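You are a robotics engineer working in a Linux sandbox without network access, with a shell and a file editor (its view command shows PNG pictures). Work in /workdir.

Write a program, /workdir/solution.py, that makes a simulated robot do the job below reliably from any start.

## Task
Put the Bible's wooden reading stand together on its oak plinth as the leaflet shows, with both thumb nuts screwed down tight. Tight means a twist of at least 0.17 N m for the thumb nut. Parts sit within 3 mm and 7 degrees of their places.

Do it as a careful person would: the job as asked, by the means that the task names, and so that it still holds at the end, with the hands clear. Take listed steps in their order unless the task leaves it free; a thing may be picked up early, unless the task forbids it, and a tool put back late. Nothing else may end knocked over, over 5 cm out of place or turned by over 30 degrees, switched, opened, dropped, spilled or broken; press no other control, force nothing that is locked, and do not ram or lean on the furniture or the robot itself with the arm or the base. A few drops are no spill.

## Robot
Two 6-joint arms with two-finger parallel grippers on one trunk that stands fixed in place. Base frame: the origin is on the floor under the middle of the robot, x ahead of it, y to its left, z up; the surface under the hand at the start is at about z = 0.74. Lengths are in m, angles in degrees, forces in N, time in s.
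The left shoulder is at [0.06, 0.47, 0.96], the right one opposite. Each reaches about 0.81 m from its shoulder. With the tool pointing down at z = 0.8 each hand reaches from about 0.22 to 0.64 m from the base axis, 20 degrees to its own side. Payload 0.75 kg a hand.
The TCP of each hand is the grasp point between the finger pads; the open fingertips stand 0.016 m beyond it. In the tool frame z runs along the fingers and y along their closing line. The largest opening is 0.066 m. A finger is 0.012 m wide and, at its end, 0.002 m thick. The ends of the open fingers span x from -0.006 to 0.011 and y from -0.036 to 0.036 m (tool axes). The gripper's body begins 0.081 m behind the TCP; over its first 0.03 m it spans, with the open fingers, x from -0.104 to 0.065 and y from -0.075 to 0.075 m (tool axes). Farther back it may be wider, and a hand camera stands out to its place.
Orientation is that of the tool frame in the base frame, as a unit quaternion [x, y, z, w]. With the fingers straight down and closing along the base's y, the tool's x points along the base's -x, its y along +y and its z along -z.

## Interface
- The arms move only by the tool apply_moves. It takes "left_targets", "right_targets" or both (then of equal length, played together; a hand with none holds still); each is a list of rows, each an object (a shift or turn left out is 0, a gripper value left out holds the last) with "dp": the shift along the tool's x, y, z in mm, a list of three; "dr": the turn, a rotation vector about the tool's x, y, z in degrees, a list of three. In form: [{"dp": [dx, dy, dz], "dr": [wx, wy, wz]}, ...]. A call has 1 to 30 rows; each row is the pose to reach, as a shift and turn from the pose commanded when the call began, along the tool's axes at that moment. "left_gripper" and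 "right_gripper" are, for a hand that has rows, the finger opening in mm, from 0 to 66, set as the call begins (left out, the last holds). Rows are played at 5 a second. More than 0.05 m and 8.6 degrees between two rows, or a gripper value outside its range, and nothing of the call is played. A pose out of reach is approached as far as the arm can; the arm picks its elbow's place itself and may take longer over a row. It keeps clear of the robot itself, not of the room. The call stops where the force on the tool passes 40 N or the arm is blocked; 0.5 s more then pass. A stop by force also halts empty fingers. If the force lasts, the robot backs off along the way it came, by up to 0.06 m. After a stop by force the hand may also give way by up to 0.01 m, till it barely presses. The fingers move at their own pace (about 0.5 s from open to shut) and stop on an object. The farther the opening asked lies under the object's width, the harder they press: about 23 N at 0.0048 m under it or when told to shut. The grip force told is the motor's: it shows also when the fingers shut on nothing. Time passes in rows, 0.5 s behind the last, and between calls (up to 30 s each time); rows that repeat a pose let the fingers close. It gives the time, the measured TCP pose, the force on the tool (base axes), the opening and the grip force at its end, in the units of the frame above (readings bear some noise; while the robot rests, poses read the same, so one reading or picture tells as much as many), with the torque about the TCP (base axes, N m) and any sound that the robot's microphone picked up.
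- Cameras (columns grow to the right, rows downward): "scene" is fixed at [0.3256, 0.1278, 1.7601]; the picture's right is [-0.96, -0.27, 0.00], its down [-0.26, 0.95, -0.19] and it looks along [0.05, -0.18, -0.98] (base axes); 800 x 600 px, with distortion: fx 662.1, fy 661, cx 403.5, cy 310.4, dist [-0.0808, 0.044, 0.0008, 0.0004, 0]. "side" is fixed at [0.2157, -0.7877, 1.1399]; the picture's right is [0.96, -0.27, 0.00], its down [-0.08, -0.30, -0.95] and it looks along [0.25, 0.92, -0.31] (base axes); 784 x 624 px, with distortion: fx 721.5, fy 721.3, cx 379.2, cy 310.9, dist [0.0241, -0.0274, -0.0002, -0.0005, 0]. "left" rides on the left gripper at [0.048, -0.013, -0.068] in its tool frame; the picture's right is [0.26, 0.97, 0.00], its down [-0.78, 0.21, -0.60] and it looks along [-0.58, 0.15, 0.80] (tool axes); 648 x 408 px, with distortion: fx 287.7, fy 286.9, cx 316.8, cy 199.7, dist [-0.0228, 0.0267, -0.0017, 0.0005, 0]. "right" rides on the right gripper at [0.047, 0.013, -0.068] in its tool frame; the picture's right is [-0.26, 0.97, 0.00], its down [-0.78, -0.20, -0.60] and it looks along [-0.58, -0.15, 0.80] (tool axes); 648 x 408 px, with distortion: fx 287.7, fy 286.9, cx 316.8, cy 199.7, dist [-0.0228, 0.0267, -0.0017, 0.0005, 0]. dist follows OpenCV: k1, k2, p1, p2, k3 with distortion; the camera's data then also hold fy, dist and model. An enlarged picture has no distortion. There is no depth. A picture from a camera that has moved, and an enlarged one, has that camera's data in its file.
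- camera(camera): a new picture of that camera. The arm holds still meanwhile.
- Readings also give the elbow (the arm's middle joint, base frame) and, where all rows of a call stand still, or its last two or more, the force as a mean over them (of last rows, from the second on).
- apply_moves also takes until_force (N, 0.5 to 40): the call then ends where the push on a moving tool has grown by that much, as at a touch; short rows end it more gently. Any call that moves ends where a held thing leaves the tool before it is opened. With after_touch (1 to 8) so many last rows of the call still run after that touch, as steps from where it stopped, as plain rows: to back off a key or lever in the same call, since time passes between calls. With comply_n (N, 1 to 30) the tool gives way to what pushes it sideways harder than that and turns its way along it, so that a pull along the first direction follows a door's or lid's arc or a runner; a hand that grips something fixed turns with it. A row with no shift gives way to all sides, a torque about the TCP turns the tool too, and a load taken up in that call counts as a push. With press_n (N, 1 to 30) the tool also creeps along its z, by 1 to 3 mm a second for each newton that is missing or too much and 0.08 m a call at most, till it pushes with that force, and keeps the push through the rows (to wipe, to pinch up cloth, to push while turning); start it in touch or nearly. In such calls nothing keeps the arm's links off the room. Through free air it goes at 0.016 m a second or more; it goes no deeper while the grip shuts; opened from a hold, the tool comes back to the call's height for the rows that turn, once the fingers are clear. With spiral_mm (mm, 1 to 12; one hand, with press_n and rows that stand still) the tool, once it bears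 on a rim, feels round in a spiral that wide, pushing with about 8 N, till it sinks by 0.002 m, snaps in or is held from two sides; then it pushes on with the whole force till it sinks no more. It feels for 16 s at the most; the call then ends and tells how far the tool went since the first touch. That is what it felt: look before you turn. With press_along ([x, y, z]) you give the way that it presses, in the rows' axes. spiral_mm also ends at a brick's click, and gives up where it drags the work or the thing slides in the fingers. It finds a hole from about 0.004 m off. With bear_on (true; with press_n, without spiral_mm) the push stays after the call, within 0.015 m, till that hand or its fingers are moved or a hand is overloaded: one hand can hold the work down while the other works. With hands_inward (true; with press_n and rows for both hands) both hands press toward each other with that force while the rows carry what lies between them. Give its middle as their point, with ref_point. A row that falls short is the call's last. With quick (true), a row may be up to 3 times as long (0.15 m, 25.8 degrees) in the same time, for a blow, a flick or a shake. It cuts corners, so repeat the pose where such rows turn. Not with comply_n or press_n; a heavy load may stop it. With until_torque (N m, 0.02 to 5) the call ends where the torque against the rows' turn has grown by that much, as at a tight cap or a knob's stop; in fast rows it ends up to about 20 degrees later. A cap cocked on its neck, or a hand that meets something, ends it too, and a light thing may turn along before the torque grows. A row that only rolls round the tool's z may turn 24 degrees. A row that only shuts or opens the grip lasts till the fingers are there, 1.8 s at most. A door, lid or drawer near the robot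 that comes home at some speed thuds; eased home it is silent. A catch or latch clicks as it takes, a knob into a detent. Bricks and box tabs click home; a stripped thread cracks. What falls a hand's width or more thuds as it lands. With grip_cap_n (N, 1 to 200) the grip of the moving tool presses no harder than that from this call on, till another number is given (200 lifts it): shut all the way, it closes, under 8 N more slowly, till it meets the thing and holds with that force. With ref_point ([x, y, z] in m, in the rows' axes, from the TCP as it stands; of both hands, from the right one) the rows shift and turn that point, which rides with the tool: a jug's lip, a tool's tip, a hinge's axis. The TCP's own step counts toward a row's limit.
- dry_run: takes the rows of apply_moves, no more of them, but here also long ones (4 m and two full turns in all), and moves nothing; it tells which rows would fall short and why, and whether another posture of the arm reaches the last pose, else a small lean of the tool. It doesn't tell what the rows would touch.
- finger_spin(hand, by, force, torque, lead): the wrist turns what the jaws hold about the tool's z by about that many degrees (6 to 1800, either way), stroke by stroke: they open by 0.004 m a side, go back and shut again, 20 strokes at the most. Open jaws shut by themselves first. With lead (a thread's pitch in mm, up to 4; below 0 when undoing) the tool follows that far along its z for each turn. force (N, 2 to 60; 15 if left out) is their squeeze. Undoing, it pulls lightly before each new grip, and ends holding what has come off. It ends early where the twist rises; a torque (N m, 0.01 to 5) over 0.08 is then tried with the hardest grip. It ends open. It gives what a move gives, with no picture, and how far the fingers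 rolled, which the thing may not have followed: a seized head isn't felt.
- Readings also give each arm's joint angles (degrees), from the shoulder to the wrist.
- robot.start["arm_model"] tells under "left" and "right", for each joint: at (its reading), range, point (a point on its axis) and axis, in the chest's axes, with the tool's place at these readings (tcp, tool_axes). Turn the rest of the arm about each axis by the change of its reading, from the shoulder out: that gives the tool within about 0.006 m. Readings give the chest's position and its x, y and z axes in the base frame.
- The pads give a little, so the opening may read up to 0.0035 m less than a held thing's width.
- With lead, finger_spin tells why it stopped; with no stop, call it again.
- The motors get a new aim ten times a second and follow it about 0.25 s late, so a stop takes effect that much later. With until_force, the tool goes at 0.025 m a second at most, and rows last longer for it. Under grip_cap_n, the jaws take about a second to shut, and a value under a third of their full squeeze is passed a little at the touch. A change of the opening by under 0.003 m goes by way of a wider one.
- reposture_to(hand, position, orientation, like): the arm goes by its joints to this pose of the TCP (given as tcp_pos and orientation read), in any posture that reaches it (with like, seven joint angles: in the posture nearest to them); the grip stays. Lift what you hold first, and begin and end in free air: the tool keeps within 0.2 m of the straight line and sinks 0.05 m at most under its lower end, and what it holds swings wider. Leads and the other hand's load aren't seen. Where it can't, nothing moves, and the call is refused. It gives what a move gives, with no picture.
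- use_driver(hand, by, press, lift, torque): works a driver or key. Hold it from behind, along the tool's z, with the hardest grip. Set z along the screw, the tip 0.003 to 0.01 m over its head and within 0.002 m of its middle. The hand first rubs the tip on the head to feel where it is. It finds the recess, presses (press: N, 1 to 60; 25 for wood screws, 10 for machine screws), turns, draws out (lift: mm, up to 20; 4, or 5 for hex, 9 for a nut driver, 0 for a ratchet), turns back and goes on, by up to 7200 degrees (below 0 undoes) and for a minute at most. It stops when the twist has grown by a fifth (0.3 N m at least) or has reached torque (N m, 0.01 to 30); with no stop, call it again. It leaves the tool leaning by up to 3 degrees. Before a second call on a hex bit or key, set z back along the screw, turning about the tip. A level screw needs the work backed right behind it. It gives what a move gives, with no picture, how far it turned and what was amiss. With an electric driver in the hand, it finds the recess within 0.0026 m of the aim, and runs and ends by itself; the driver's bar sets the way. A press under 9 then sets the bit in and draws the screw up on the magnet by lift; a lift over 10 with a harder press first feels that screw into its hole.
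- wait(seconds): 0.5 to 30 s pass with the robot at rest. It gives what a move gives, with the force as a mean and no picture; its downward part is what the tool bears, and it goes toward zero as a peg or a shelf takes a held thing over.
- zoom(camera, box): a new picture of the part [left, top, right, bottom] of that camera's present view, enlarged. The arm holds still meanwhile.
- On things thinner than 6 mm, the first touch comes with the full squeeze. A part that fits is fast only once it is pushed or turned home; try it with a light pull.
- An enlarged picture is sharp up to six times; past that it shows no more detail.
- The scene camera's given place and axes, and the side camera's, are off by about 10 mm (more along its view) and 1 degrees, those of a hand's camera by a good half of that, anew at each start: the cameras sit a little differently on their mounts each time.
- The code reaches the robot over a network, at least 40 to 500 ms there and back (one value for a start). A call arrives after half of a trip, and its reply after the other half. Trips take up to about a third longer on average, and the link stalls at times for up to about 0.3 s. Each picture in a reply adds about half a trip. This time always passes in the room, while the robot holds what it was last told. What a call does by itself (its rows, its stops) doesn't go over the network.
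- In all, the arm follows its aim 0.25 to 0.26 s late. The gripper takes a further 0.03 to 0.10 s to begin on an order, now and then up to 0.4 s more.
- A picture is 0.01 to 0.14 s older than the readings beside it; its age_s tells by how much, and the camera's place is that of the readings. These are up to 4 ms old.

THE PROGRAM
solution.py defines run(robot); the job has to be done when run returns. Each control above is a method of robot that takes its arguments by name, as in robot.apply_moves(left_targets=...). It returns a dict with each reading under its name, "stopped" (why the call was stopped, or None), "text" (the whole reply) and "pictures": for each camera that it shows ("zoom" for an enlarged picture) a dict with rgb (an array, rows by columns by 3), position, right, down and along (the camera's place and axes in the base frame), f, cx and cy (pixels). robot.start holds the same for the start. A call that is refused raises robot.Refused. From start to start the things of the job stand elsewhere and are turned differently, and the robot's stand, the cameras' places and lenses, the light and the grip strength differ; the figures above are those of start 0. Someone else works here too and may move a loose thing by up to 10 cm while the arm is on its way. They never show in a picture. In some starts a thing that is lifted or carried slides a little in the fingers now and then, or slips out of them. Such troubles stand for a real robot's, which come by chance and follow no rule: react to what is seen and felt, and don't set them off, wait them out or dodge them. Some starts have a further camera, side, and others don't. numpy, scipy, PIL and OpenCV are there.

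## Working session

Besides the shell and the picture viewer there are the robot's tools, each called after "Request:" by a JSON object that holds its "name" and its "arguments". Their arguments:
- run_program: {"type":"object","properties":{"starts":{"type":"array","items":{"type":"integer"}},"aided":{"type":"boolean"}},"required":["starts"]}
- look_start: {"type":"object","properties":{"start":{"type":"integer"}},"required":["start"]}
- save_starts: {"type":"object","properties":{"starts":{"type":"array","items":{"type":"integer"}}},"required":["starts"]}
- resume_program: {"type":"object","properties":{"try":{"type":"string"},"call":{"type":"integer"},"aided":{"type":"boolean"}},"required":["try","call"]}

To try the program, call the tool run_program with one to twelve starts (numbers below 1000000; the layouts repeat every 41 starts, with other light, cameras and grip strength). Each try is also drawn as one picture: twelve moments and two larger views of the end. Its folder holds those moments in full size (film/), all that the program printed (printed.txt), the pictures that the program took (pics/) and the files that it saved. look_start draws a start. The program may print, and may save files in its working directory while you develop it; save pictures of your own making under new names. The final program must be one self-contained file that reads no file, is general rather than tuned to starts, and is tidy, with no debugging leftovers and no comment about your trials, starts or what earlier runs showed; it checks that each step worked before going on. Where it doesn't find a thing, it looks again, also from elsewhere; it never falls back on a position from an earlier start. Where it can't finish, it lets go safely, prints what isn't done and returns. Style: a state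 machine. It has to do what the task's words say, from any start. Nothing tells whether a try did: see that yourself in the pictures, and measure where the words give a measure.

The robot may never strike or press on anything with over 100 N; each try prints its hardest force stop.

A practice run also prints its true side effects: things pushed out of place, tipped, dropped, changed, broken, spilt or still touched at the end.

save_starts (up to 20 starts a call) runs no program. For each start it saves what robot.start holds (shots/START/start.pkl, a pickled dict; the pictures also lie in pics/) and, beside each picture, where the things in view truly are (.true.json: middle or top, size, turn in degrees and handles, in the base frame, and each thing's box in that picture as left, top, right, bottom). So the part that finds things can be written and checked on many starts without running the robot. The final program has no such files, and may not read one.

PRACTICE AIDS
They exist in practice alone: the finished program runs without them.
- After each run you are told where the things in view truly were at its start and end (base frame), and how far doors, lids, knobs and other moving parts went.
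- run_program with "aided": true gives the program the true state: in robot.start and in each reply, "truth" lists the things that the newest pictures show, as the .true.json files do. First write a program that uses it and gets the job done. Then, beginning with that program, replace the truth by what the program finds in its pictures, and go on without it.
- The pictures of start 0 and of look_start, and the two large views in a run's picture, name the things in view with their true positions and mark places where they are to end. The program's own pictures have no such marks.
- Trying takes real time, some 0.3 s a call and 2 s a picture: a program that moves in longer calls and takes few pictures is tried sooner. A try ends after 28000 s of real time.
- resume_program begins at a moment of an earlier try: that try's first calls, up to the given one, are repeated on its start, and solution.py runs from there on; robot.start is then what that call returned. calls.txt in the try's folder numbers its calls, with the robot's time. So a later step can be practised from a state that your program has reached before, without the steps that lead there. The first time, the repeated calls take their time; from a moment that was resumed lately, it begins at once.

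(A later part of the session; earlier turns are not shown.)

```bash
cd /workdir; cat src/j_job.py; cat dev/aid.py dev/lg.sh
```

```text
# ------------------------------------------------------- the state machine

TRIES = 7
# Where the hands look from (side, x, y): always at the start, and also when something is missing.
LOOKOUTS = [(1, 0.36, 0.2), (1, 0.36, 0.52), (-1, 0.36, -0.15), (-1, 0.3, -0.42)]
MORE_LOOKOUTS = [(-1, 0.23, -0.12), (1, 0.23, 0.15), (1, 0.47, 0.2), (-1, 0.47, -0.2), (-1, 0.23, -0.35)]
ON_STUD = ((0.5, 0.5, 3), (1, 1, 0))
SEATED = ((0.6, 0.6, 0.6), (0.6, 0.6, 0.4))


class Job:
    """Each state is a method that does one thing and gives the next state."""

    def __init__(self, robot):
        self.world = World(robot)
        self.hands = Hands(self.world)
        self.seated = {}
        self.step = self.part = self.goal = self.plan = self.spot = self.way = None
        self.keep_free = np.zeros(MAP_SIZE, bool)
        self.troubles = self.picks = self.inspections = 0
        self.reason = None

    def run(self, state):
        while state:
            try:
                state = state()
            except (Trouble, self.world.robot.Refused) as trouble:
                print("Trouble:", trouble)
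                self.troubles, self.reason = self.troubles + 1, trouble
                state = [*[self.recover] * TRIES, self.give_up, self.withdraw, self.report][self.troubles]

    @property
    def plinth(self):
        if self.world.missing(plinth_kind):
            raise Trouble("the plinth is not to be found")
        return self.world.all(plinth_kind)[0]

    def wake(self):
        for arm in self.world.arms:
            arm.follow([arm.joints_for(raised(arm.pose, max(0, 1.03 - arm.pose[2, 3]))), arm.joints_for(arm.rest)])
        return self.survey

    def survey(self):
        world = self.world
        Finder(world, world.scene_view()).take_stock()
        anchors = world.all(plinth_kind) + world.all(block_kind)
        if anchors:
            world.calibrate_scene(anchors)
        views = [(world.scene, world.hiding())] + [self.look_out(*place) for place in LOOKOUTS]
        views += [self.look_out(*place) for place in MORE_LOOKOUTS if any(map(world.missing, NEEDED))]
        for view, hiding in views:
            world.clutter.carve(view, world.things, hiding)
        return self.make_way

    def look_out(self, side, x, y):
        """Looks for what is missing with a hand's camera; gives the view and what hid things in it."""
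        world = self.world
        arm = world.left if side > 0 else world.right
        self.hands.retire(world.other(arm))
        self.hands.travel(arm, frame(DOWN, (x, y, 1.0)))
        if arm.mat is None and not world.calibrate(arm):
            print(f"The {arm.name} camera's place on its mount is taken as told.")
        for radius in (70, 24):
            world.look(arm, radius=radius)
        Finder(world, world.view, arm).take_stock()
        return world.view, world.hiding(arm)

    def make_way(self):
        """Plans the plinth's way into reach, and has the loose parts that lie on it moved aside."""
        world = self.world
        if stretch(world.right, self.plinth.pose) < 0.555:
            self.keep_free = footprint(self.plinth.points(), 0.03)
            return self.choose
        self.way = way_of_plinth(world)
        if not self.way:
            raise Trouble("there is no free way for the plinth")
        self.keep_free, self.goal = self.way[2], None
        in_way = [thing for thing in world.things if thing.kind not in HOLDERS and (
            thing.held or (thing.carrier is None and self.keep_free[cells(thing.points())].any()))]
        self.part = max(in_way, default=None, key=lambda thing: (
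            thing.held, len(first_holds(world, thing)) > 0, thing.pose[0, 3]))
        return self.route if self.part else self.slide

    def slide(self):
        self.hands.retire(self.world.left)
        self.hands.slide(self.plinth, *self.way[:2])
        self.progress()
        return self.make_way

    def choose(self):
        """Takes the leaflet's next step and the part for it."""
        self.step = next((k for k in range(len(STEPS)) if k not in self.seated), None)
        if self.step is None:
            return self.inspect
        kind, seat = STEPS[self.step]
        parts = [thing for thing in self.world.all(kind) if thing not in self.seated.values()]
        there = next((thing for thing in parts if not thing.held and min(
            misfit(thing, self.plinth.pose @ place) for each, place in plinth_kind.seats
            if each is kind and apart(place, seat)[0] < 0.01) < (1.5 if kind is nut_kind else 1)), None)
        held = next((thing for thing in self.world.things if thing.held), None)
        if held and (there or held.kind is not kind):
            self.part, self.goal = held, None
        elif not parts:
            self.world.decoys.clear()
            raise Trouble(f"the {kind.name} is not to be found")
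        elif there:
            self.part = there
            there.attach(self.plinth, ON_STUD if kind is nut_kind else SEATED)
            return self.screw if kind is nut_kind else self.check
        else:
            self.goal = raised(seat, NUT_TRAVEL) if kind is nut_kind else seat
            self.part = held or min(parts, key=self.effort)
        return self.route

    def effort(self, part):
        distance = apart(part.pose, self.plinth.pose @ self.goal)[0]
        return min((hold.cost for hold in first_holds(self.world, part)), default=100) + 10 * distance

    def route(self):
        """Decides what is next for the part: into a hand, into the other, onto the table or into its seat."""
        world, part = self.world, self.part
        starts = first_holds(world, part)
        if not starts:
            raise Trouble(f"no hand can get at the {part.kind.name}")
        plan = spot = None
        if self.goal is not None:
            upright = part.kind is ledge_kind or (part.kind is nut_kind and part.pose[2, 2] > 0.3)
            plan = Router(world, part, self.plinth.pose @ self.goal).plan(starts, 0 if upright else 2)
        if not plan and part.held and self.plan and self.plan.hold.grasp is part.carrier.grasp:
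            plan, spot = self.plan, self.spot
        if not plan:
            plan, spot = resting_place(world, part, starts, self.keep_free)
        if not plan:
            raise Trouble(f"there is no way on for the {part.kind.name}")
        self.plan, self.spot = plan, spot
        if not part.held:
            return self.approach
        return self.hand_over if self.plan.taker else self.insert if self.spot is None else self.lay_down

    def approach(self):
        world, part, arm = self.world, self.part, self.plan.hold.arm
        planned = part.pose
        self.hands.retire(world.other(arm))
        self.hands.approach(part, self.plan.hold)
        if part.kind is nut_kind and not Finder(world, world.view, arm).prove(part):
            raise Trouble("what seemed to be a thumb nut is none")
        part.proved = True
        distance, angle = apart(planned, part.pose)
        return self.pick if distance < 8 * MM and angle < 8 * DEG else self.route

    def pick(self):
        self.picks += 1
        if self.picks > 3 * TRIES:
            raise Trouble(f"the {self.part.kind.name} gets no nearer to its place")
        self.hands.pick(self.part, self.plan.hold)
        return self.route

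    def hand_over(self):
        self.hands.hand_over(self.part, self.plan.pose, self.plan.taker)
        return self.route

    def lay_down(self):
        self.hands.lay_down(self.part, self.spot @ self.plan.pose)
        return self.make_way

    def insert(self):
        part, arm = self.part, self.part.carrier
        self.hands.insert(part, self.plinth, self.goal @ self.plan.pose)
        if part.kind is nut_kind:
            part.attach(self.plinth, ON_STUD)
            arm.grip(0.036)
            arm.grasp = None
            return self.screw
        part.attach(self.plinth, ASKEW)
        self.hands.let_go(arm)
        self.hands.see(arm, part, above=True)
        return self.check

    def screw(self):
        world, nut = self.world, self.part
        tool = frame(DOWN, nut.pose[:3, 3] + nut_kind.grasps[0].pose[:3, 3])
        arm = min(world.arms, key=lambda arm: length(arm.shoulder - tool[:3, 3]))
        if length(arm.pose[:3, 3] - tool[:3, 3]) > 0.01:
            self.hands.retire(world.other(arm))
            self.hands.travel(arm, raised(tool, 0.03), 0.04)
            self.hands.see(arm, nut)
            self.hands.move(arm, frame(DOWN, nut.pose[:3, 3] + nut_kind.grasps[0].pose[:3, 3]), 0.3)
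        twist = self.hands.screw(arm, nut, STEPS[self.step][1])
        self.hands.see(arm, nut)
        if twist < TIGHT:
            raise Trouble(f"the thumb nut takes a twist of only {twist:.2f} N m")
        print(f"The thumb nut is tight at {twist:.2f} N m.")
        return self.check

    def check(self):
        part, seat = self.part, STEPS[self.step][1]
        if misfit(part, self.plinth.pose @ seat) > 1:
            raise Trouble(f"the {part.kind.name} does not sit in its place")
        part.freedom, self.seated[self.step] = SEATED, part
        self.progress()
        return self.choose

    def progress(self):
        self.troubles = self.picks = 0

    def inspect(self):
        """Takes the hands away and looks at the whole stand from above."""
        for arm in self.world.arms:
            self.hands.retire(arm)
        self.world.scene_view()
        self.world.look(None, self.plinth)
        gone = next(filter(self.is_gone, self.seated.values()), None)
        if gone and self.inspections < 3:
            self.inspections += 1
            raise Trouble(f"the {gone.kind.name} has left its place")
        self.seated = {k: part for k, part in self.seated.items() if not self.is_gone(part)}
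        return self.report

    def is_gone(self, part):
        """Whether the last look has shown that a part is not where it was."""
        if part not in self.seated.values():
            return part.seen > 12 and not part.shown
        screwed = part.kind in (ledge_kind, nut_kind) and 1 in self.seated
        return not screwed and part.seen > 12 and (part.support < 0.33 or part.colour < 0.25)

    def recover(self):
        """Lets go of all but a part that is still in the hand, and gets the hands clear."""
        world, self.plan = self.world, None
        for arm in world.arms:
            if world.load(arm) and arm.opening < 3 * MM:
                world.forget(world.load(arm))
        for arm in sorted(world.arms, key=lambda arm: world.load(arm) is not None):
            if arm.grasp and not world.load(arm):
                self.hands.let_go(arm)
            self.hands.retire(arm)
        if self.part and not self.part.held and self.part not in self.seated.values():
            world.forget(self.part)
            world.decoys += [self.part] * (self.part.kind is nut_kind and not self.part.proved)
        return self.search

    def search(self):
        """Checks the place of each thing from above, and finds those that are gone, if need be by the hands' cameras."""
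        world = self.world
        finder = Finder(world, world.scene_view())
        for thing in [thing for thing in world.things if thing.carrier is None]:
            if not world.look(None, thing) and thing.seen > 12 and thing.kind in HOLDERS and finder.follow(thing):
                world.look(None, thing)
            for each in [thing] + world.riders(thing):
                if self.is_gone(each) and each.kind not in HOLDERS:
                    world.forget(each)
        finder.take_stock()
        for side, x, y in LOOKOUTS + MORE_LOOKOUTS:
            if any(map(world.missing, NEEDED)) and not world.load(world.left if side > 0 else world.right):
                self.look_out(side, x, y)
        self.seated = {k: part for k, part in self.seated.items() if part in world.things}
        return self.make_way

    def give_up(self):
        """Lays down what is still held, and takes the hands away."""
        self.recover()
        for arm in self.world.arms:
            part = self.world.load(arm)
            if part:
                plan, spot = resting_place(self.world, part, first_holds(self.world, part), np.zeros(MAP_SIZE, bool))
                if plan:
                    self.hands.lay_down(part, spot @ plan.pose)
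        return self.withdraw

    def withdraw(self):
        for arm in self.world.arms:
            self.hands.retire(arm)
        return self.report

    def report(self):
        undone = [STEPS[k][0].name for k in range(len(STEPS)) if k not in self.seated]
        print(f"Not done: {', '.join(undone)} ({self.reason})." if undone else "The reading stand is together.")


def run(robot):
    job = Job(robot)
    job.run(job.wake)
from lib import *
import time,gzip,io,traceback
KINDS=[plinth_kind,ledge_kind,nut_kind,side_kind,rail_kind,peg_kind,block_kind,cradle_kind]
SHAPES=[k.shape for k in KINDS]+[PALM,LINK]
TN={plinth_kind:'oak plinth'}
AB={plinth_kind:'PL',ledge_kind:'le',nut_kind:'nu',side_kind:'si',rail_kind:'ra',peg_kind:'pe',block_kind:'BL',cradle_kind:'CR'}
SHOTS=[]; LOG=[None]; PICS=[True]
def log(*a):
    if LOG[0] is None: LOG[0]=open('log.txt','a')
    print(*a,file=LOG[0],flush=True)
class Counted:
    def __init__(s,robot,n=0): s.r=robot; s.n=n; s.start=robot.start; s.Refused=robot.Refused; s.truth=robot.start.get('truth'); s.t=robot.start.get('time_s',0)
    def __getattr__(s,k):
        f=getattr(s.r,k)
        def g(**a):
            s.n+=1
            try: r=f(**a)
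            except s.Refused as e: log('   #%d REFUSED'%s.n,k,e); raise
            if r.get('truth'): s.truth=r['truth']
            if k in('camera','zoom'): SHOTS.append(r['pictures'])
            s.t=r.get('time_s',s.t)
            if k not in('camera','zoom'):
                h=[x for x in('left','right') if x+'_targets' in a or a.get('hand')==x]
                extra=[l for l in r['text'].split('\n') if not l.startswith(('left_','right_','chest','time_s','truth')) and l.strip() and 'allow a turn' not in l and 'stops so far' not in l]
                o=' '.join('%s %s F%s o%.1f'%(x[0],(np.array(r[x+'_tcp_pos'])/MM).round(1),np.round(r[x+'_wrist_force']).astype(int),r[x+'_opening']/MM)+(' tz%.2f'%r[x+'_wrist_torque'][2]) for x in h)
                log('   #%d %.0fs'%(s.n,s.t),'n%d'%len(a.get(h[0]+'_targets',[])) if h else '',o,*['%s=%s'%(q,np.round(v,2)) for q,v in a.items() if not q.endswith('targets') and q!='hand'],' | '.join(extra).replace('; the commanded pose is now the measured one','')[:260])
            return r
        return g
def mid(kind):
    p=np.vstack([s[-1] for s in kind.shape.solids]); return (p.min(0)+p.max(0))/2
def true_of(w,t):
    c=carry(t.pose,mid(t.kind)); T=[x for x in (w.robot.truth or []) if x['name']==TN.get(t.kind,t.kind.name)]
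    if T:
        x=min(T,key=lambda x:length(c-x['centre'])); return x,(c-x['centre'])/MM
    return None,None
def tell(w,t):
    o='%s%d:%.2f/%.1f'%(AB[t.kind],t.seen,t.support,t.colour); x,d=true_of(w,t)
    if x: o+='(%.0f %.0f %.0f)'%tuple(d)
    return o
_look=World.look
def look(w,arm,target=None,*a,**k):
    SHOTS.clear(); before=dumps(w,(w,arm,target,a,k),True) if PICS[0] else None
    t0=time.time(); r=_look(w,arm,target,*a,**k); n=w.robot.n
    if PICS[0]: pickle.dump((before,[{c:dict(p,rgb=cv2.imencode('.png',p['rgb'],[16,1])[1]) for c,p in x.items()} for x in SHOTS],w.robot.truth),open('K%04d.pk'%n,'wb'))
    if PICS[0]:
        for i,s in enumerate(w.sights): cv2.imwrite('L%04d%s.jpg'%(n,'' if i==0 else 'z'),overlay(*s,S=1.5 if i==0 else 1.2),[1,80])
    log('  L%d'%n,arm.name[0] if arm else 'S','ok' if r else 'NO','%.1fs'%(time.time()-t0),' '.join(tell(w,t) for t in w.things if t.seen>5 or t is target),*['HOLD '+desc(inverse(t.local)) for t in w.things if t.carrier is arm and arm])
    return r
World.look=look
_match=World.match
def match(w,arm,views,*a):
    global fit
    _fit=fit.__globals__['fit']
    def spy(sights,*b): w.sights=sights; return _fit(sights,*b)
    fit.__globals__['fit']=spy
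    try: return _match(w,arm,views,*a)
    finally: _fit.__globals__['fit']=_fit
World.match=match
def dumps(w,what,slim=False):
    class P(pickle.Pickler):
        def persistent_id(s,o):
            if o is w.robot: return 'robot'
            if isinstance(o,Shape): return 's%d'%SHAPES.index(o) if o in SHAPES else None
            if isinstance(o,Kind): return 'k%d'%KINDS.index(o)
            if isinstance(o,np.ndarray) and o.ndim>=2 and o.shape[:2] in((600,800),(408,648)): return 'none'
            if isinstance(o,dict) and 'pictures' in o and o['pictures']: return 'empty'
            if slim and isinstance(o,Clutter): return 'none'
    sights=w.__dict__.pop('sights',None); f=io.BytesIO(); P(f).dump(what); w.sights=sights
    return gzip.compress(f.getvalue(),1)
def loads(robot,data):
    class U(pickle.Unpickler):
        def persistent_load(s,k): return robot if k=='robot' else None if k in('none','empty') else (SHAPES if k[0]=='s' else KINDS)[int(k[1:])]
    return U(io.BytesIO(gzip.decompress(data))).load()
def save(job,name,state): open(name+'.ck','wb').write(dumps(job.world,(job,job.world.robot.n,state)))
def relook(run,n,go=True):
    before,shots,tr=pickle.load(open(glob.glob('/workdir/runs/%s*/K%04d.pk'%(run,n))[0],'rb'))
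    class R:
        Refused=KeyError; truth=tr
        def camera(s,**k): return {'pictures':{c:dict(p,rgb=cv2.imdecode(p['rgb'],1)) for c,p in shots.pop(0).items()}}
        zoom=camera
    r=R(); r.n=n; w,arm,target,a,k=loads(r,before); PICS[0]=False; LOG[0]=sys.stdout
    if go: w.look(arm,target,*a,**k)
    return w,arm,target
def restore(robot,f):
    robot=Counted(robot)
    job,robot.n,state=loads(robot,open(glob.glob('/workdir/runs/%s*/c%04d*.ck'%(f[0],f[1]))[0],'rb').read())
    fresh=Job(robot)
    for a,b in((job,fresh),(job.world,fresh.world),(job.hands,fresh.hands),*zip(job.world.arms,fresh.world.arms)):
        for k,v in b.__dict__.items(): a.__dict__.setdefault(k,v)
    for arm in job.world.arms:
        if arm.reply is None: arm.reply=robot.start
        if arm.name+'_tcp_pos' in robot.start and length(arm.read[:3,3]-robot.start[arm.name+'_tcp_pos'])>.006: print('ARM DIFFERS'); arm.take(robot.start); arm.forget_command()
    return job,state
def hd(h):
    return '%s[%s t%d c%.1f]'%(h.arm.name[0],' '.join('%d'%x for x in carry(h.grasp.pose,(.0035,0,.008))/MM),np.degrees(np.arccos(-h.grasp.pose[2,2])),h.cost)
class Halt(BaseException): pass
def instrument(job,until,most):
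    count=[0]; T0=time.time()
    def wrap_state(name):
        f=getattr(Job,name)
        def g(self):
            w=self.world; n=w.robot.n
            if name not in('route','choose','check','report') and not glob.glob('c%04d*'%n): save(self,'c%04d_%s'%(n,name),name)
            o='== #%d %.0fs/%.0fs %s %s'%(n,w.robot.t,time.time()-T0,name,AB[self.part.kind] if self.part else '')
            if name=='approach': o+=' '+hd(self.plan.hold)
            if name=='hand_over': o+=' '+hd(self.plan.taker)+' at '+desc(self.plan.pose)
            log(o); count[0]+=1
            if until(self,name) or count[0]>most: print('HALT',o); raise Halt
            try: return f(self)
            except (Trouble,w.robot.Refused) as e: log('!! #%d TROUBLE'%w.robot.n,e); print('#%d %s:'%(w.robot.n,name),end=' '); raise
        g.__name__=name; setattr(Job,name,g)
    for name in STATES:
        if hasattr(Job,name): wrap_state(name)
STATES='withdraw approach wake survey make_way slide choose route pick hand_over lay_down insert screw check inspect recover give_up report reseat search'.split()
def main(robot,resume=None,skip=(),until=lambda job,name:False,most=400,state=None,pics=True):
    PICS[0]=pics
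    if resume: job,st=restore(robot,resume)
    else: job,st=Job(Counted(robot)),'wake'
    for k in skip: job.seated[k]=Thing(STEPS[k][0],np.eye(4))
    instrument(job,until,most)
    try: job.run(getattr(job,state or st))
    except Halt: pass
    return job
def err(arm,T): d=difference(arm.pose,T); return '%s %s F%s o%.1f'%((d[:3]/MM).round(1),(d[3:]/DEG).round(1),arm.reply[arm.name+'_wrist_force'],arm.opening/MM)
#!/bin/bash
# lg.sh RUN from to [kinds to keep] : condensed log
python3 - "$@" <<'P'
import sys,re,glob
a,b=int(sys.argv[2]),int(sys.argv[3]); keep=sys.argv[4].split(',') if len(sys.argv)>4 else None
for l in open(glob.glob('/workdir/runs/%s*/log.txt'%sys.argv[1])[0]):
    m=re.search(r'[#L](\d+)',l)
    if not m or not a<=int(m.group(1))<=b or re.search(r'== .* (route|choose|count)',l): continue
    if keep: l=re.sub(r' (PL|le|nu|si|ra|pe|BL|CR)\d+:[\d./]+(\([-\d ]+\))?',lambda m:m.group(0) if m.group(1) in keep else '',l)
    l=re.sub(r'press_n=\S+ spiral_mm=\S+ press_along=\[.*?\]','SPIRAL',l); l=re.sub(r'the \w+ tool went since the first touch:','went',l); l=re.sub(r'(left|right)_gripper','g',l)
    print(re.sub(r' +',' ',l.strip())[:200])
P
```

```bash
cd /workdir; dev/lg.sh 032_start0 120 260 nu,le,PL
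```

```text
#120 155s n4 r [ 338.8 -185.2 785.8] F[0 2 4] o37.3 tz-0.01
#121 157s n4 r [ 338. -184.9 778.8] F[0 0 2] o37.3 tz0.07
#122 158s n4 r [ 338.1 -185.1 778.1] F[-1 0 8] o37.3 tz-0.12
#123 159s n3 r [ 338.2 -185. 778. ] F[-2 0 10] o37.3 tz-0.05
L124 r ok 0.8s PL36:0.63/1.0(8 1 0) le145:0.49/0.5(6 0 -1) HOLD p[-1.5 0.4 20.2] r[ -0.18 -179.94 0.69]
#125 161s n2 r [ 338.8 -184.5 775.7] F[1 2 4] o56.4 tz0.04 g=56.0
#126 163s n7 r [ 339.5 -186.3 826.9] F[ 0 -1 -8] o56.4 tz-0.01
L128 r ok 1.8s PL419:0.90/1.0(7 1 0) le279:0.63/0.8(7 0 -2)
== #128 163s/184s check le
== #128 163s/184s approach nu r[-3 0 12 t0 c0.0]
#129 168s n15 r [285.6 0.8 817.4] F[ -6 -15 2] o42.2 tz0.02 g=42.0
L130 r ok 1.1s PL157:0.89/1.0(8 -0 0) le16:0.90/0.5(7 -1 -2) nu60:0.85/1.0(5 1 0)
== #130 168s/187s pick nu
#131 170s n4 r [284. 3.7 780.7] F[ -4 -11 3] o42.2 tz0.05
L132 r ok 1.5s PL94:0.90/1.0(9 -1 0) nu66:0.87/1.0(5 1 0)
#133 172s n2 r [284.5 6.3 769. ] F[1 3 4] o42.2 tz0.01
#134 173s n2 r [284.5 5.6 764.7] F[2 3 4] o42.2 tz0.01
#135 174s n2 r [285.1 4. 761.6] F[1 3 4] o42.2 tz-0.06
#136 175s n2 r [283.5 3.6 760.2] F[0 3 5] o42.2 tz-0.04
#137 176s n2 r [283.5 3.5 759.6] F[0 0 4] o23.4 tz-0.01 g=0.0
#138 178s n5 r [282.9 1.7 774. ] F[ 5 12 -8] o23.4 tz0.10
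L139 r ok 1.2s PL55:0.91/1.0(9 -1 0) nu38:0.86/1.0(5 0 -1) HOLD p[-0.2 0.1 20.1] r[ 0.01 -178.67 -0.26]
== #139 178s/195s insert nu
#140 180s n2 r [282.7 1.9 781.9] F[ 6 13 -7] o23.4 tz0.07
#141 183s n13 r [338.4 -86.6 835.1] F[10 14 -4] o23.4 tz0.07
#142 184s n2 r [339.6 -87.2 826.4] F[1 1 3] o23.4 tz-0.02
L143 r ok 0.8s PL276:0.89/1.0(8 1 0) le94:0.57/0.9(7 -0 -2) nu38:0.93/1.0(7 -1 -2) HOLD p[-0.1 0.1 20. ] r[ 0.01 -178.58 -0.51]
#144 186s n3 r [336.6 -85.2 814.6] F[-2 -3 2] o23.4 tz-0.03
L145 r ok 0.8s PL234:0.90/1.0(8 0 0) le95:0.57/0.7(7 -0 -2) nu36:0.90/1.0(6 -0 -1) HOLD p[-0.1 0.1 20. ] r[ 0.01 -178.68 -0.72]
#146 188s n2 r [336.9 -84.5 811.2] F[-1 -2 4] o23.4 tz-0.05
#147 189s n2 r [336.9 -84.4 809.5] F[2 3 3] o23.4 tz-0.05
#148 190s n2 r [336.2 -84.7 807. ] F[-3 -3 2] o23.4 tz0.03
#149 191s n2 r [337.1 -85.9 806.5] F[-2 -3 3] o23.4 tz0.01
#150 192s n2 r [337. -86. 805.8] F[-5 -8 2] o23.4 tz0.04
#151 193s n2 r [337.1 -85.9 805.9] F[ -8 -10 1] o23.4 tz-0.06
#152 194s n4 r [336.9 -85.2 800. ] F[-4 -6 4] o23.4 tz-0.05
#153 196s n3 r [337. -85.1 797.9] F[1 1 8] o23.4 tz-0.07
L154 r ok 0.9s PL217:0.94/1.0(8 1 0) le86:0.56/0.8(7 -0 -1) nu38:0.92/0.9(8 -1 -1) HOLD p[ 0.1 0.1 20. ] r[ 0.02 -177.43 -0.81]
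#155 197s n2 r [336.1 -84.3 796.1] F[0 1 5] o36.3 tz-0.06 g=36.0
== #155 197s/210s screw nu
#156 201s n13 r [334.7 -85. 794.3] F[-1 0 3] o36.3 tz-0.02
L157 r ok 1.3s PL25:0.78/1.0(7 1 0) le30:0.86/0.3(7 0 -1) nu70:0.84/0.9(8 -0 1)
#158 202s n2 r [335. -84.5 797.6] F[ -8 -12 1] o36.3 tz-0.06
#159 203s n2 r [334.4 -83.6 798.7] F[-1 0 -2] o36.3 tz0.04
#160 204s n2 r [337. -83.5 798.8] F[ 5 8 -4] o36.3 tz-0.09
#161 206s n2 r [338. -83.9 799.2] F[3 4 0] o23.8 tz-0.04 g=0.0
#162 210s n15 r [337.8 -83.1 799.3] F[ 3 6 -1] o23.4 tz-0.03 until_torque=0.16
#163 212s n2 r [338.1 -83.4 799.3] F[ 3 4 -3] o35.6 tz-0.01 g=36.0
#164 215s n15 r [338.3 -83.7 799.7] F[ 2 3 -4] o35.6 tz0.08
#165 216s n2 r [338.4 -83.8 799.8] F[1 0 0] o35.6 tz0.05
#166 218s n2 r [336.3 -84.2 798.7] F[2 2 4] o35.6 tz-0.01
#167 219s n2 r [336.4 -84.5 798.4] F[-2 -4 4] o23.8 tz-0.06 g=0.0
#168 223s n15 r [335.2 -86. 797.3] F[ 0 -1 8] o23.4 tz0.05 until_torque=0.16
#169 224s n2 r [335.4 -85.9 796.4] F[ 0 -2 4] o35.6 tz0.03 g=36.0
#170 228s n15 r [334.4 -86.1 794.2] F[1 2 2] o35.6 tz0.03
L171 r ok 1.1s PL20:0.92/1.0(8 0 0) le29:0.85/0.3(7 -0 -1) nu69:0.87/0.9(8 0 1)
#172 229s n2 r [334.3 -85.8 794.7] F[ 7 10 -6] o35.6 tz0.10
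#173 230s n2 r [334.2 -85.5 796.3] F[ 8 11 -6] o35.6 tz0.05
#174 231s n2 r [334.4 -85.7 796.4] F[ 8 12 0] o23.4 tz0.01 g=0.0
#175 235s n15 r [333.9 -86.4 795.9] F[ 5 7 -3] o23.4 tz0.09 until_torque=0.16
#176 237s n2 r [333.4 -86.5 796.2] F[ 6 8 -7] o36.6 tz0.03 g=36.0
#177 240s n15 r [333.2 -86.4 796.9] F[ 0 1 -5] o36.6 tz0.01
#178 241s n2 r [334.5 -85.1 797.5] F[-4 -8 1] o36.6 tz0.00
#179 243s n2 r [334.3 -85.4 797.7] F[0 0 4] o23.4 tz-0.05 g=0.0
#180 248s n15 r [335.2 -84.1 796.8] F[-3 -5 0] o23.4 tz-0.03 until_torque=0.16
#181 249s n2 r [334.2 -83.3 796.4] F[-3 -5 2] o36.3 tz0.04 g=36.0
#182 252s n15 r [334.9 -83.5 796.5] F[-2 -3 0] o36.3 tz0.01
L183 r ok 1.1s PL21:0.94/1.0(8 -1 0) le23:0.91/0.2(7 -0 -1) nu70:0.89/0.9(8 -0 2)
!! #183 TROUBLE the thumb nut does not take on its thread
== #183 252s/258s recover nu
#184 254s n2 r [335.5 -84. 796.6] F[-2 -4 2] o42.2 tz-0.05 g=42.0
#185 256s n7 r [335.4 -85.7 845.7] F[ 2 2 -7] o42.2 tz0.01
#186 263s n30 r [ 349. -545.3 1020.3] F[10 -1 2] o42.2 tz0.05
#187 265s n5 r [ 307.6 -581.2 1032.6] F[ 9 -3 3] o42.2 tz0.04
== #187 265s/262s search nu
L189 S ok 0.9s PL477:0.89/1.0(7 0 0) le268:0.72/0.6(7 0 -2)
L190 S ok 1.7s
L191 S ok 1.9s
L192 S ok 1.3s PL150:0.91/1.0(6 0 0) le54:0.80/0.7(6 0 -2) nu65:0.95/1.0(9 1 1)
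== #193 265s/271s make_way nu
== #193 265s/271s screw nu
#194 274s n20 r [329.5 -85.2 826.9] F[ -6 -11 2] o40.3 tz-0.05 g=40.0
#195 275s n2 r [332.1 -83.3 820.5] F[-2 -3 3] o40.3 tz-0.08
L196 r ok 1.0s PL265:0.91/0.9(7 0 0) le119:0.81/0.7(7 1 -2) nu65:0.91/0.9(7 -0 -0)
#197 277s n4 r [335.3 -84.4 794.6] F[-1 0 5] o40.3 tz-0.06
#198 280s n10 r [335.4 -86.8 793. ] F[-6 -7 2] o40.3 tz0.04
L199 r ok 0.9s PL27:0.75/1.0(7 1 0) le30:0.92/0.4(7 1 -2) nu70:0.87/0.9(7 0 0)
#200 282s n2 r [334. -85.6 793.1] F[-3 -4 -3] o40.3 tz0.10
#201 283s n2 r [333.8 -84. 794. ] F[ 0 -1 -8] o40.3 tz0.13
#202 284s n2 r [334.4 -84.1 794.7] F[ 4 4 -2] o23.4 tz0.00 g=0.0
#203 291s n28 r [336.1 -83.5 795.5] F[4 5 0] o23.4 tz0.06 until_torque=0.16
#204 292s n2 r [335.7 -83.6 795.8] F[ 2 0 -6] o36.3 tz0.07 g=36.0
#205 296s n15 r [335.2 -82.7 797.4] F[ 2 2 -4] o36.3 tz0.02
#206 297s n2 r [335.3 -81.5 797. ] F[2 3 2] o36.3 tz0.03
#207 298s n2 r [332.5 -86. 794.1] F[-4 -5 2] o36.3 tz0.01
#208 299s n2 r [333.5 -86.2 793.1] F[ -6 -11 2] o36.3 tz-0.08
#209 300s n2 r [333.2 -85.4 793. ] F[ -9 -12 3] o23.4 tz0.12 g=0.0
#210 307s n28 r [334.2 -84.8 792.2] F[-1 -2 3] o23.4 tz0.02 until_torque=0.16
#211 308s n2 r [334.2 -84.7 792.3] F[-2 -4 2] o36.6 tz0.02 g=36.0
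#212 312s n15 r [334.3 -84.3 792.3] F[-3 -6 1] o36.6 tz0.08
L213 r ok 1.0s PL26:0.78/1.0(8 0 0) le31:0.88/0.3(8 0 -2) nu65:0.83/0.9(7 -1 0)
#214 313s n2 r [335. -79.8 793.6] F[ -8 -12 2] o36.6 tz0.11
#215 314s n2 r [335.9 -80.4 793.5] F[0 0 5] o23.4 tz0.00 g=0.0
#216 322s n28 r [333. -77.3 793.2] F[-2 0 -1] o23.4 tz-0.16 until_torque=0.16 stopped in row 24 (right hand): the torque grew by the amount asked
#217 323s n1 r [332.9 -76.9 793.2] F[3 6 0] o23.1 tz0.05
#218 324s n1 r [332.8 -76.9 793.2] F[4 6 0] o23.1 tz0.18
#219 325s n1 r [332.9 -76.6 793.2] F[2 5 0] o23.1 tz0.24
#220 326s n1 r [332.9 -76.5 793.2] F[ 2 4 -1] o23.1 tz0.21
#221 327s n1 r [332.9 -76.4 793.2] F[5 7 0] o23.1 tz0.24
#222 328s n1 r [332.9 -76.3 793.2] F[ 5 6 -1] o23.1 tz0.30
#223 328s n1 r [333. -76.3 793.2] F[ 5 7 -1] o23.1 tz0.29
#224 329s n1 r [333. -76.1 793.2] F[4 6 0] o23.1 tz0.33
#225 330s n1 r [332.7 -76.3 793.2] F[-2 -3 -2] o23.1 tz0.46
#226 331s n2 r [332.7 -77.5 793.2] F[-2 -4 0] o36.0 tz-0.01 g=36.0
#227 333s n2 r [333.3 -77.5 793.4] F[ 4 6 -1] o41.9 tz0.07 g=42.0
#228 334s n5 r [333.2 -80.3 818.8] F[-1 -1 -8] o41.9 tz0.02
L229 r ok 0.8s PL346:0.85/1.0(8 -1 0) le233:0.47/0.4(8 -1 -2) nu67:0.89/0.8(7 -1 -1)
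== #229 334s/339s check nu
== #229 334s/339s approach nu r[-3 0 12 t0 c0.0]
#230 336s n2 r [332.3 -81.5 826.3] F[ 2 3 -7] o41.9 tz-0.02
#231 340s n17 r [ 422.2 -485.1 823.6] F[12 -1 -4] o41.9 tz0.00 g=42.0
L232 r ok 0.7s PL21:0.93/1.0(8 -3 0) nu60:0.86/1.0(10 -2 1)
== #232 340s/342s pick nu
#233 342s n5 r [ 422.2 -487.8 781.7] F[-2 0 3] o41.9 tz0.04
L234 r ok 0.7s nu65:0.87/1.0(9 -1 1)
#235 344s n3 r [ 421.9 -487.7 769. ] F[3 0 5] o41.9 tz-0.06
#236 345s n2 r [ 421.1 -487.5 764.8] F[ 4 -1 4] o41.9 tz-0.11
#237 346s n2 r [ 420.8 -487.4 760.9] F[2 0 4] o41.9 tz-0.06
#238 347s n2 r [ 421.1 -487.4 760.8] F[4 0 4] o23.8 tz-0.01 g=0.0
#239 349s n5 r [ 419.6 -488.1 780.1] F[ 3 1 -8] o23.8 tz0.06
L240 r ok 0.7s nu38:0.87/1.0(10 -0 -1) HOLD p[-0.2 0.1 21.1] r[ -0. -178.93 -0.54]
== #240 349s/347s insert nu
#241 350s n2 r [ 418.6 -489.9 788.9] F[-1 1 -8] o23.8 tz0.10
#242 353s n10 r [ 339.7 -291.9 835.8] F[10 6 -6] o23.8 tz0.01
#243 354s n2 r [ 337.1 -291.5 824.1] F[2 1 5] o23.8 tz0.07
L244 r ok 0.9s PL179:0.89/1.0(8 -0 0) le66:0.72/0.5(9 -0 -2) nu36:0.85/1.0(8 -0 0) HOLD p[-0.1 0.1 21.1] r[ 0. -178.89 -0.89]
#245 356s n3 r [ 334.7 -287.9 811.3] F[-3 -3 3] o23.8 tz-0.06
L246 r ok 0.8s PL187:0.90/1.0(8 -0 0) le32:0.84/0.5(9 -0 -2) nu38:0.89/0.9(9 -0 -0) HOLD p[ 0.1 0. 20.8] r[ 0.01 -178.94 -1.36]
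#247 357s n2 r [ 335.6 -287.1 811. ] F[-6 -2 3] o23.8 tz0.00
#248 358s n2 r [ 335. -288.3 808.1] F[-8 -5 3] o23.8 tz0.04
#249 360s n2 r [ 335.3 -288.1 808.2] F[-7 -4 3] o23.8 tz0.01
#250 361s n2 r [ 337.2 -286.7 807.8] F[-4 -3 3] o23.8 tz-0.08
#251 362s n2 r [ 337.1 -286.5 807.6] F[-3 -3 2] o23.8 tz0.05
#252 363s n2 r [ 337.2 -287.1 806.9] F[-2 -2 2] o23.8 tz-0.04
#253 364s n4 r [ 337.3 -286.6 801.1] F[2 1 5] o23.8 tz-0.09
#254 366s n3 r [ 337. -286.6 799.2] F[-2 -1 13] o23.8 tz-0.09
L255 r ok 0.9s PL189:0.92/1.0(8 -0 0) le33:0.85/0.6(8 -0 -2) nu38:0.88/0.9(8 0 -1) HOLD p[ 0.3 0. 20.9] r[ 0.03 -177.35 -1.55]
#256 367s n2 r [ 335.7 -286.3 796.7] F[-1 1 2] o35.6 tz0.01 g=36.0
== #256 367s/361s screw nu
#257 369s n6 r [ 335.9 -286.3 796.5] F[-2 0 2] o35.6 tz-0.03
L258 r ok 0.9s PL22:0.94/0.6(8 0 0) le69:0.85/0.5(7 0 -2) nu72:0.84/0.9(8 0 -1)
#259 371s n2 r [ 337.4 -285.4 801.6] F[ 9 6 -4] o35.6 tz-0.04
#260 372s n2 r [ 336.2 -286. 798.1] F[3 1 5] o35.6 tz-0.07
```

```bash
cd /workdir; dev/lg.sh 032_start0 600 680 pe,le,PL
```

```text
#600 974s n3 l [544. 250.6 814.1] F[ 3 -3 4] o28.7 tz0.17
#601 975s n2 l [544.4 253.6 809.2] F[-1 0 4] o28.7 tz0.08
#602 976s n2 l [545.2 256.7 806.5] F[-5 4 3] o28.7 tz0.15
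#603 977s n2 l [544.6 257.4 805.6] F[-15 10 4] o11.6 tz-0.07 g=0.0
#604 979s n6 l [543.5 258.7 828.6] F[ 3 -3 -7] o11.6 tz-0.18
L605 l ok 0.8s pe88:0.78/0.9(6 -1 -0) HOLD p[-4.4 -0.2 61.9] r[ 0.43 144.36 1.35]
== #605 979s/900s hand_over pe r[1 0 23 t48 c2.7] at p[399.6 -2.1 885.7] r[ -5.34 -4.37 -90.52]
#606 981s n2 l [542.4 258.8 835.4] F[ 0 -1 -7] o11.6 tz-0.15
#607 988s n30 l [419.4 43.1 911.9] F[ 14 -11 -2] o11.6 tz-0.17
#608 989s n6 l [404.2 16.3 948.7] F[ 13 -12 -1] o11.6 tz-0.17
L609 l ok 1.7s PL19:0.89/1.0(7 -0 0) pe86:0.79/0.9(6 -0 0) pe99:0.88/0.7(6 -2 -1) le98:0.76/0.3(6 -0 -1) HOLD p[-4. -0.4 61.9] r[ 0.49 144.54 1.56]
#610 995s n20 r [ 398.4 -58.3 1095.9] F[-11 -9 -6] o28.7 tz0.14 g=28.8
#611 998s n9 r [392. -57.1 962.7] F[2 1 5] o28.7 tz0.16
L612 r ok 1.1s PL31:0.81/1.0(8 -1 0) pe43:0.97/1.0(8 0 -1) pe26:0.86/0.5(7 -2 -1) le80:0.90/0.5(7 -1 -1)
#613 1000s n6 r [387.8 -16.8 914.7] F[-10 -12 0] o28.7 tz-0.02
L614 r ok 1.1s PL19:0.92/0.9(8 -1 0) pe25:0.89/0.9(8 0 -1) pe52:0.89/0.6(7 -3 -1) le34:0.75/0.6(7 -1 -1)
#615 1002s n3 r [387.3 -6.6 906.2] F[ -9 -10 1] o28.7 tz0.08
#616 1004s n2 r [387.8 -4.1 903.9] F[ -9 -10 2] o28.7 tz0.18
#617 1005s n2 r [387.3 -1.3 902.5] F[-11 -10 1] o28.7 tz0.17
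#618 1006s n2 r [388. 0.1 902.8] F[-9 -9 1] o11.6 tz-0.01 g=0.0
#619 1007s n2 l [404. 16.7 951.4] F[ 8 -7 -2] o28.7 tz-0.20 g=28.8
#620 1010s n11 l [ 402.3 75.2 1021.2] F[ 13 -10 0] o28.7 tz0.19
#621 1011s n2 r [388.3 0.5 902.5] F[-6 -7 0] o11.6 tz-0.03 g=0.0
#622 1016s n19 l [ 320. 572.3 1033.3] F[9 4 3] o28.7 tz0.01
L623 r ok 1.3s PL19:0.95/0.9(8 -2 0) pe15:0.70/0.9(7 0 -0) le6:1.00/0.4(7 -1 -1) HOLD p[ 9.9 0.2 27.1] r[ -0.2 -131.9 0.37]
== #623 1016s/927s insert pe
#624 1020s n13 r [ 305.9 -223.6 824.3] F[ 8 3 -2] o11.6 tz0.19
#625 1021s n2 r [ 302.8 -224.2 811. ] F[4 1 3] o11.6 tz0.00
L626 r ok 1.1s PL12:0.85/0.9(9 -0 0) pe16:0.63/0.8(8 -0 -2) pe66:0.95/0.7(8 -2 -1) le96:0.63/1.0(8 -0 -0) HOLD p[ 9.7 -0. 25. ] r[ -0.24 -130.92 0.55]
#627 1023s n3 r [ 300. -221.7 800. ] F[-6 -2 6] o11.6 tz0.02
L628 r ok 0.9s PL17:0.96/0.9(9 -0 0) pe15:0.64/0.8(8 -0 -1) pe38:0.98/0.8(8 -2 -1) le89:0.65/0.9(7 -0 -0) HOLD p[ 9.4 -0.2 24.1] r[ -0.14 -131.53 0.44]
#629 1024s n2 r [ 302.2 -220.7 796.8] F[-4 -4 4] o11.6 tz0.13
#630 1026s n2 r [ 302.6 -220.5 795.4] F[-6 -4 4] o11.6 tz0.09
#631 1027s n2 r [ 303. -219.5 794. ] F[-4 -2 4] o11.6 tz0.03
#632 1028s n4 r [ 303.1 -219.3 788.1] F[-4 -2 6] o11.6 tz0.04
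#633 1030s n4 r [ 303. -218.5 781.6] F[-6 -4 9] o11.6 tz0.04
#634 1031s n3 r [ 303.1 -218. 781.2] F[-10 -7 18] o11.6 tz-0.07
L635 r NO 1.3s PL4:0.90/0.9(9 -0 0) pe17:0.72/0.6(7 -1 2) pe16:1.00/0.7(7 -2 -1) le83:0.64/0.8(7 -0 -0) HOLD p[ 9. -0.2 22.4] r[ -0.06 -131.33 0.26]
!! #635 TROUBLE the right camera does not show the plinth where it should be
== #635 1031s/943s recover pe
#636 1032s n3 r [ 306.5 -219.1 821.4] F[ 8 4 -4] o11.6 tz0.05
#637 1034s n2 r [ 305.1 -220.5 818.8] F[3 1 2] o11.6 tz0.07
== #637 1034s/947s search pe
L639 S ok 1.8s PL230:0.88/1.0(7 1 0) pe8:0.77/0.8(8 -0 2) pe13:0.87/0.7(7 -0 -1) le179:0.65/0.8(6 0 -0)
L640 S ok 1.7s
L641 S ok 1.3s
== #641 1034s/953s make_way pe
== #641 1034s/953s hand_over pe l[-2 0 53 t59 c6.4] at p[400.2 5. 938.8] r[ 4.52 4.2 -90.05]
#642 1040s n13 r [375.4 -1.4 945.4] F[ -9 -10 0] o11.6 tz0.19
L643 r ok 1.4s pe18:0.55/1.0(6 1 -0) le14:0.84/0.6(6 1 -0) HOLD p[ 9.6 0. 25.2] r[ -0.19 -130.96 0.36]
#644 1045s n19 l [ 398.4 76.1 1041. ] F[-9 8 -2] o28.7 tz-0.27 g=28.8
L645 l ok 1.2s PL13:0.73/1.0(7 -1 0) pe14:0.75/0.9(5 2 1) le35:0.33/0.3(6 -1 -0)
#646 1048s n6 l [ 399.7 30. 1013.9] F[-9 9 -1] o28.7 tz-0.18
L647 l NO 2.0s PL14:0.83/1.0(7 -2 0) pe6:0.98/0.9(5 2 1) le35:0.32/0.3(6 -2 -0)
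!! #647 TROUBLE the left camera does not show the page peg where it should be
== #647 1048s/967s recover pe
#648 1051s n3 l [ 398. 31. 1041.2] F[ 1 -1 -8] o28.7 tz0.20
#649 1056s n20 l [ 325.7 571.6 1031.1] F[10 4 3] o28.7 tz0.02
#650 1057s n2 r [375.9 -0.4 944.3] F[5 4 2] o11.6 tz0.22
== #650 1057s/971s search pe
L652 S ok 1.5s PL134:0.87/1.0(7 0 0) pe8:0.69/1.0(7 3 1) le146:0.66/0.7(6 1 -1)
L653 S ok 1.4s
L654 S ok 1.1s
== #654 1057s/977s make_way pe
== #654 1057s/977s hand_over pe l[-2 0 53 t59 c6.4] at p[400.1 5.2 888.1] r[ 4.55 4.26 -90.04]
#655 1061s n3 r [374.9 0. 899.1] F[3 3 2] o11.6 tz0.22
L656 r ok 1.2s pe18:0.67/0.9(7 1 3) le23:0.50/0.5(6 1 -1) HOLD p[ 9.1 -0.1 22.7] r[ 0.01 -131.31 0.06]
#657 1066s n19 l [400.3 74.7 998.5] F[-9 6 0] o28.7 tz-0.27 g=28.8
L658 l ok 1.4s pe7:0.92/0.9(6 4 2) pe18:0.61/0.8(7 0 -1) le61:0.38/0.1(6 1 -1)
#659 1069s n6 l [401.9 32.3 965.2] F[-10 8 2] o28.7 tz-0.29
L660 l ok 1.4s pe10:0.91/0.9(6 3 1) pe16:0.65/0.8(7 -0 -1) le44:0.62/0.1(6 1 -1)
#661 1072s n3 l [402.2 18.4 956.6] F[-9 8 2] o28.7 tz-0.29
#662 1073s n2 l [402.7 15. 954.5] F[-9 9 2] o28.7 tz-0.28
#663 1074s n2 l [402.7 11.5 953.2] F[-9 10 1] o28.7 tz-0.33
#664 1075s n2 l [402.9 10.8 953.4] F[-10 9 1] o11.6 tz-0.20 g=0.0
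#665 1076s n2 r [376. -1.1 896.7] F[1 1 2] o28.7 tz-0.19 g=28.8
#666 1079s n11 r [377.9 -74.5 950.2] F[10 9 -4] o28.7 tz-0.24
#667 1080s n2 l [403.6 10.1 953.7] F[-7 7 2] o11.6 tz-0.17 g=0.0
#668 1085s n20 r [ 312.6 -587.4 1027.9] F[ 9 -2 3] o28.7 tz0.00
L669 l ok 1.3s pe72:0.69/0.9(6 2 -0) le46:0.58/0.2(6 1 -1) HOLD p[-9.4 0.1 62. ] r[ 0.08 120.42 0.15]
== #669 1085s/997s insert pe
#670 1091s n20 l [ 334.7 -206.7 856.7] F[-6 20 5] o11.6 tz0.22
#671 1092s n2 l [ 340. -205.7 849.1] F[-3 13 5] o11.6 tz0.23
L672 l ok 0.9s PL8:0.98/1.0(7 1 0) pe72:0.74/0.9(6 1 -1) HOLD p[-9.9 -0.1 62.1] r[ 0.32 119.46 0.49]
#673 1093s n3 l [ 341.4 -203.4 837.7] F[0 0 4] o11.6 tz0.26
L674 l ok 0.9s PL15:0.96/1.0(7 1 0) pe73:0.66/0.9(6 1 -1) le12:0.87/1.0(6 1 -1) HOLD p[-11.2 0.1 61.8] r[ 0. 118.1 0.08]
#675 1095s n2 l [ 342.9 -203.2 836.1] F[ 2 -12 0] o11.6 tz0.22
#676 1096s n2 l [ 343.7 -200.4 832.1] F[ 3 -10 0] o11.6 tz-0.21
#677 1097s n2 l [ 344. -200.2 832.1] F[-2 10 6] o11.6 tz-0.14
#678 1098s n2 l [ 343.6 -201.1 832.7] F[-3 9 5] o11.6 tz0.08
#679 1100s n4 l [ 342.5 -200.5 823.6] F[-4 13 6] o11.6 tz0.25
#680 1101s n4 l [ 342.8 -201.2 817.1] F[-4 18 8] o11.6 tz0.03
```

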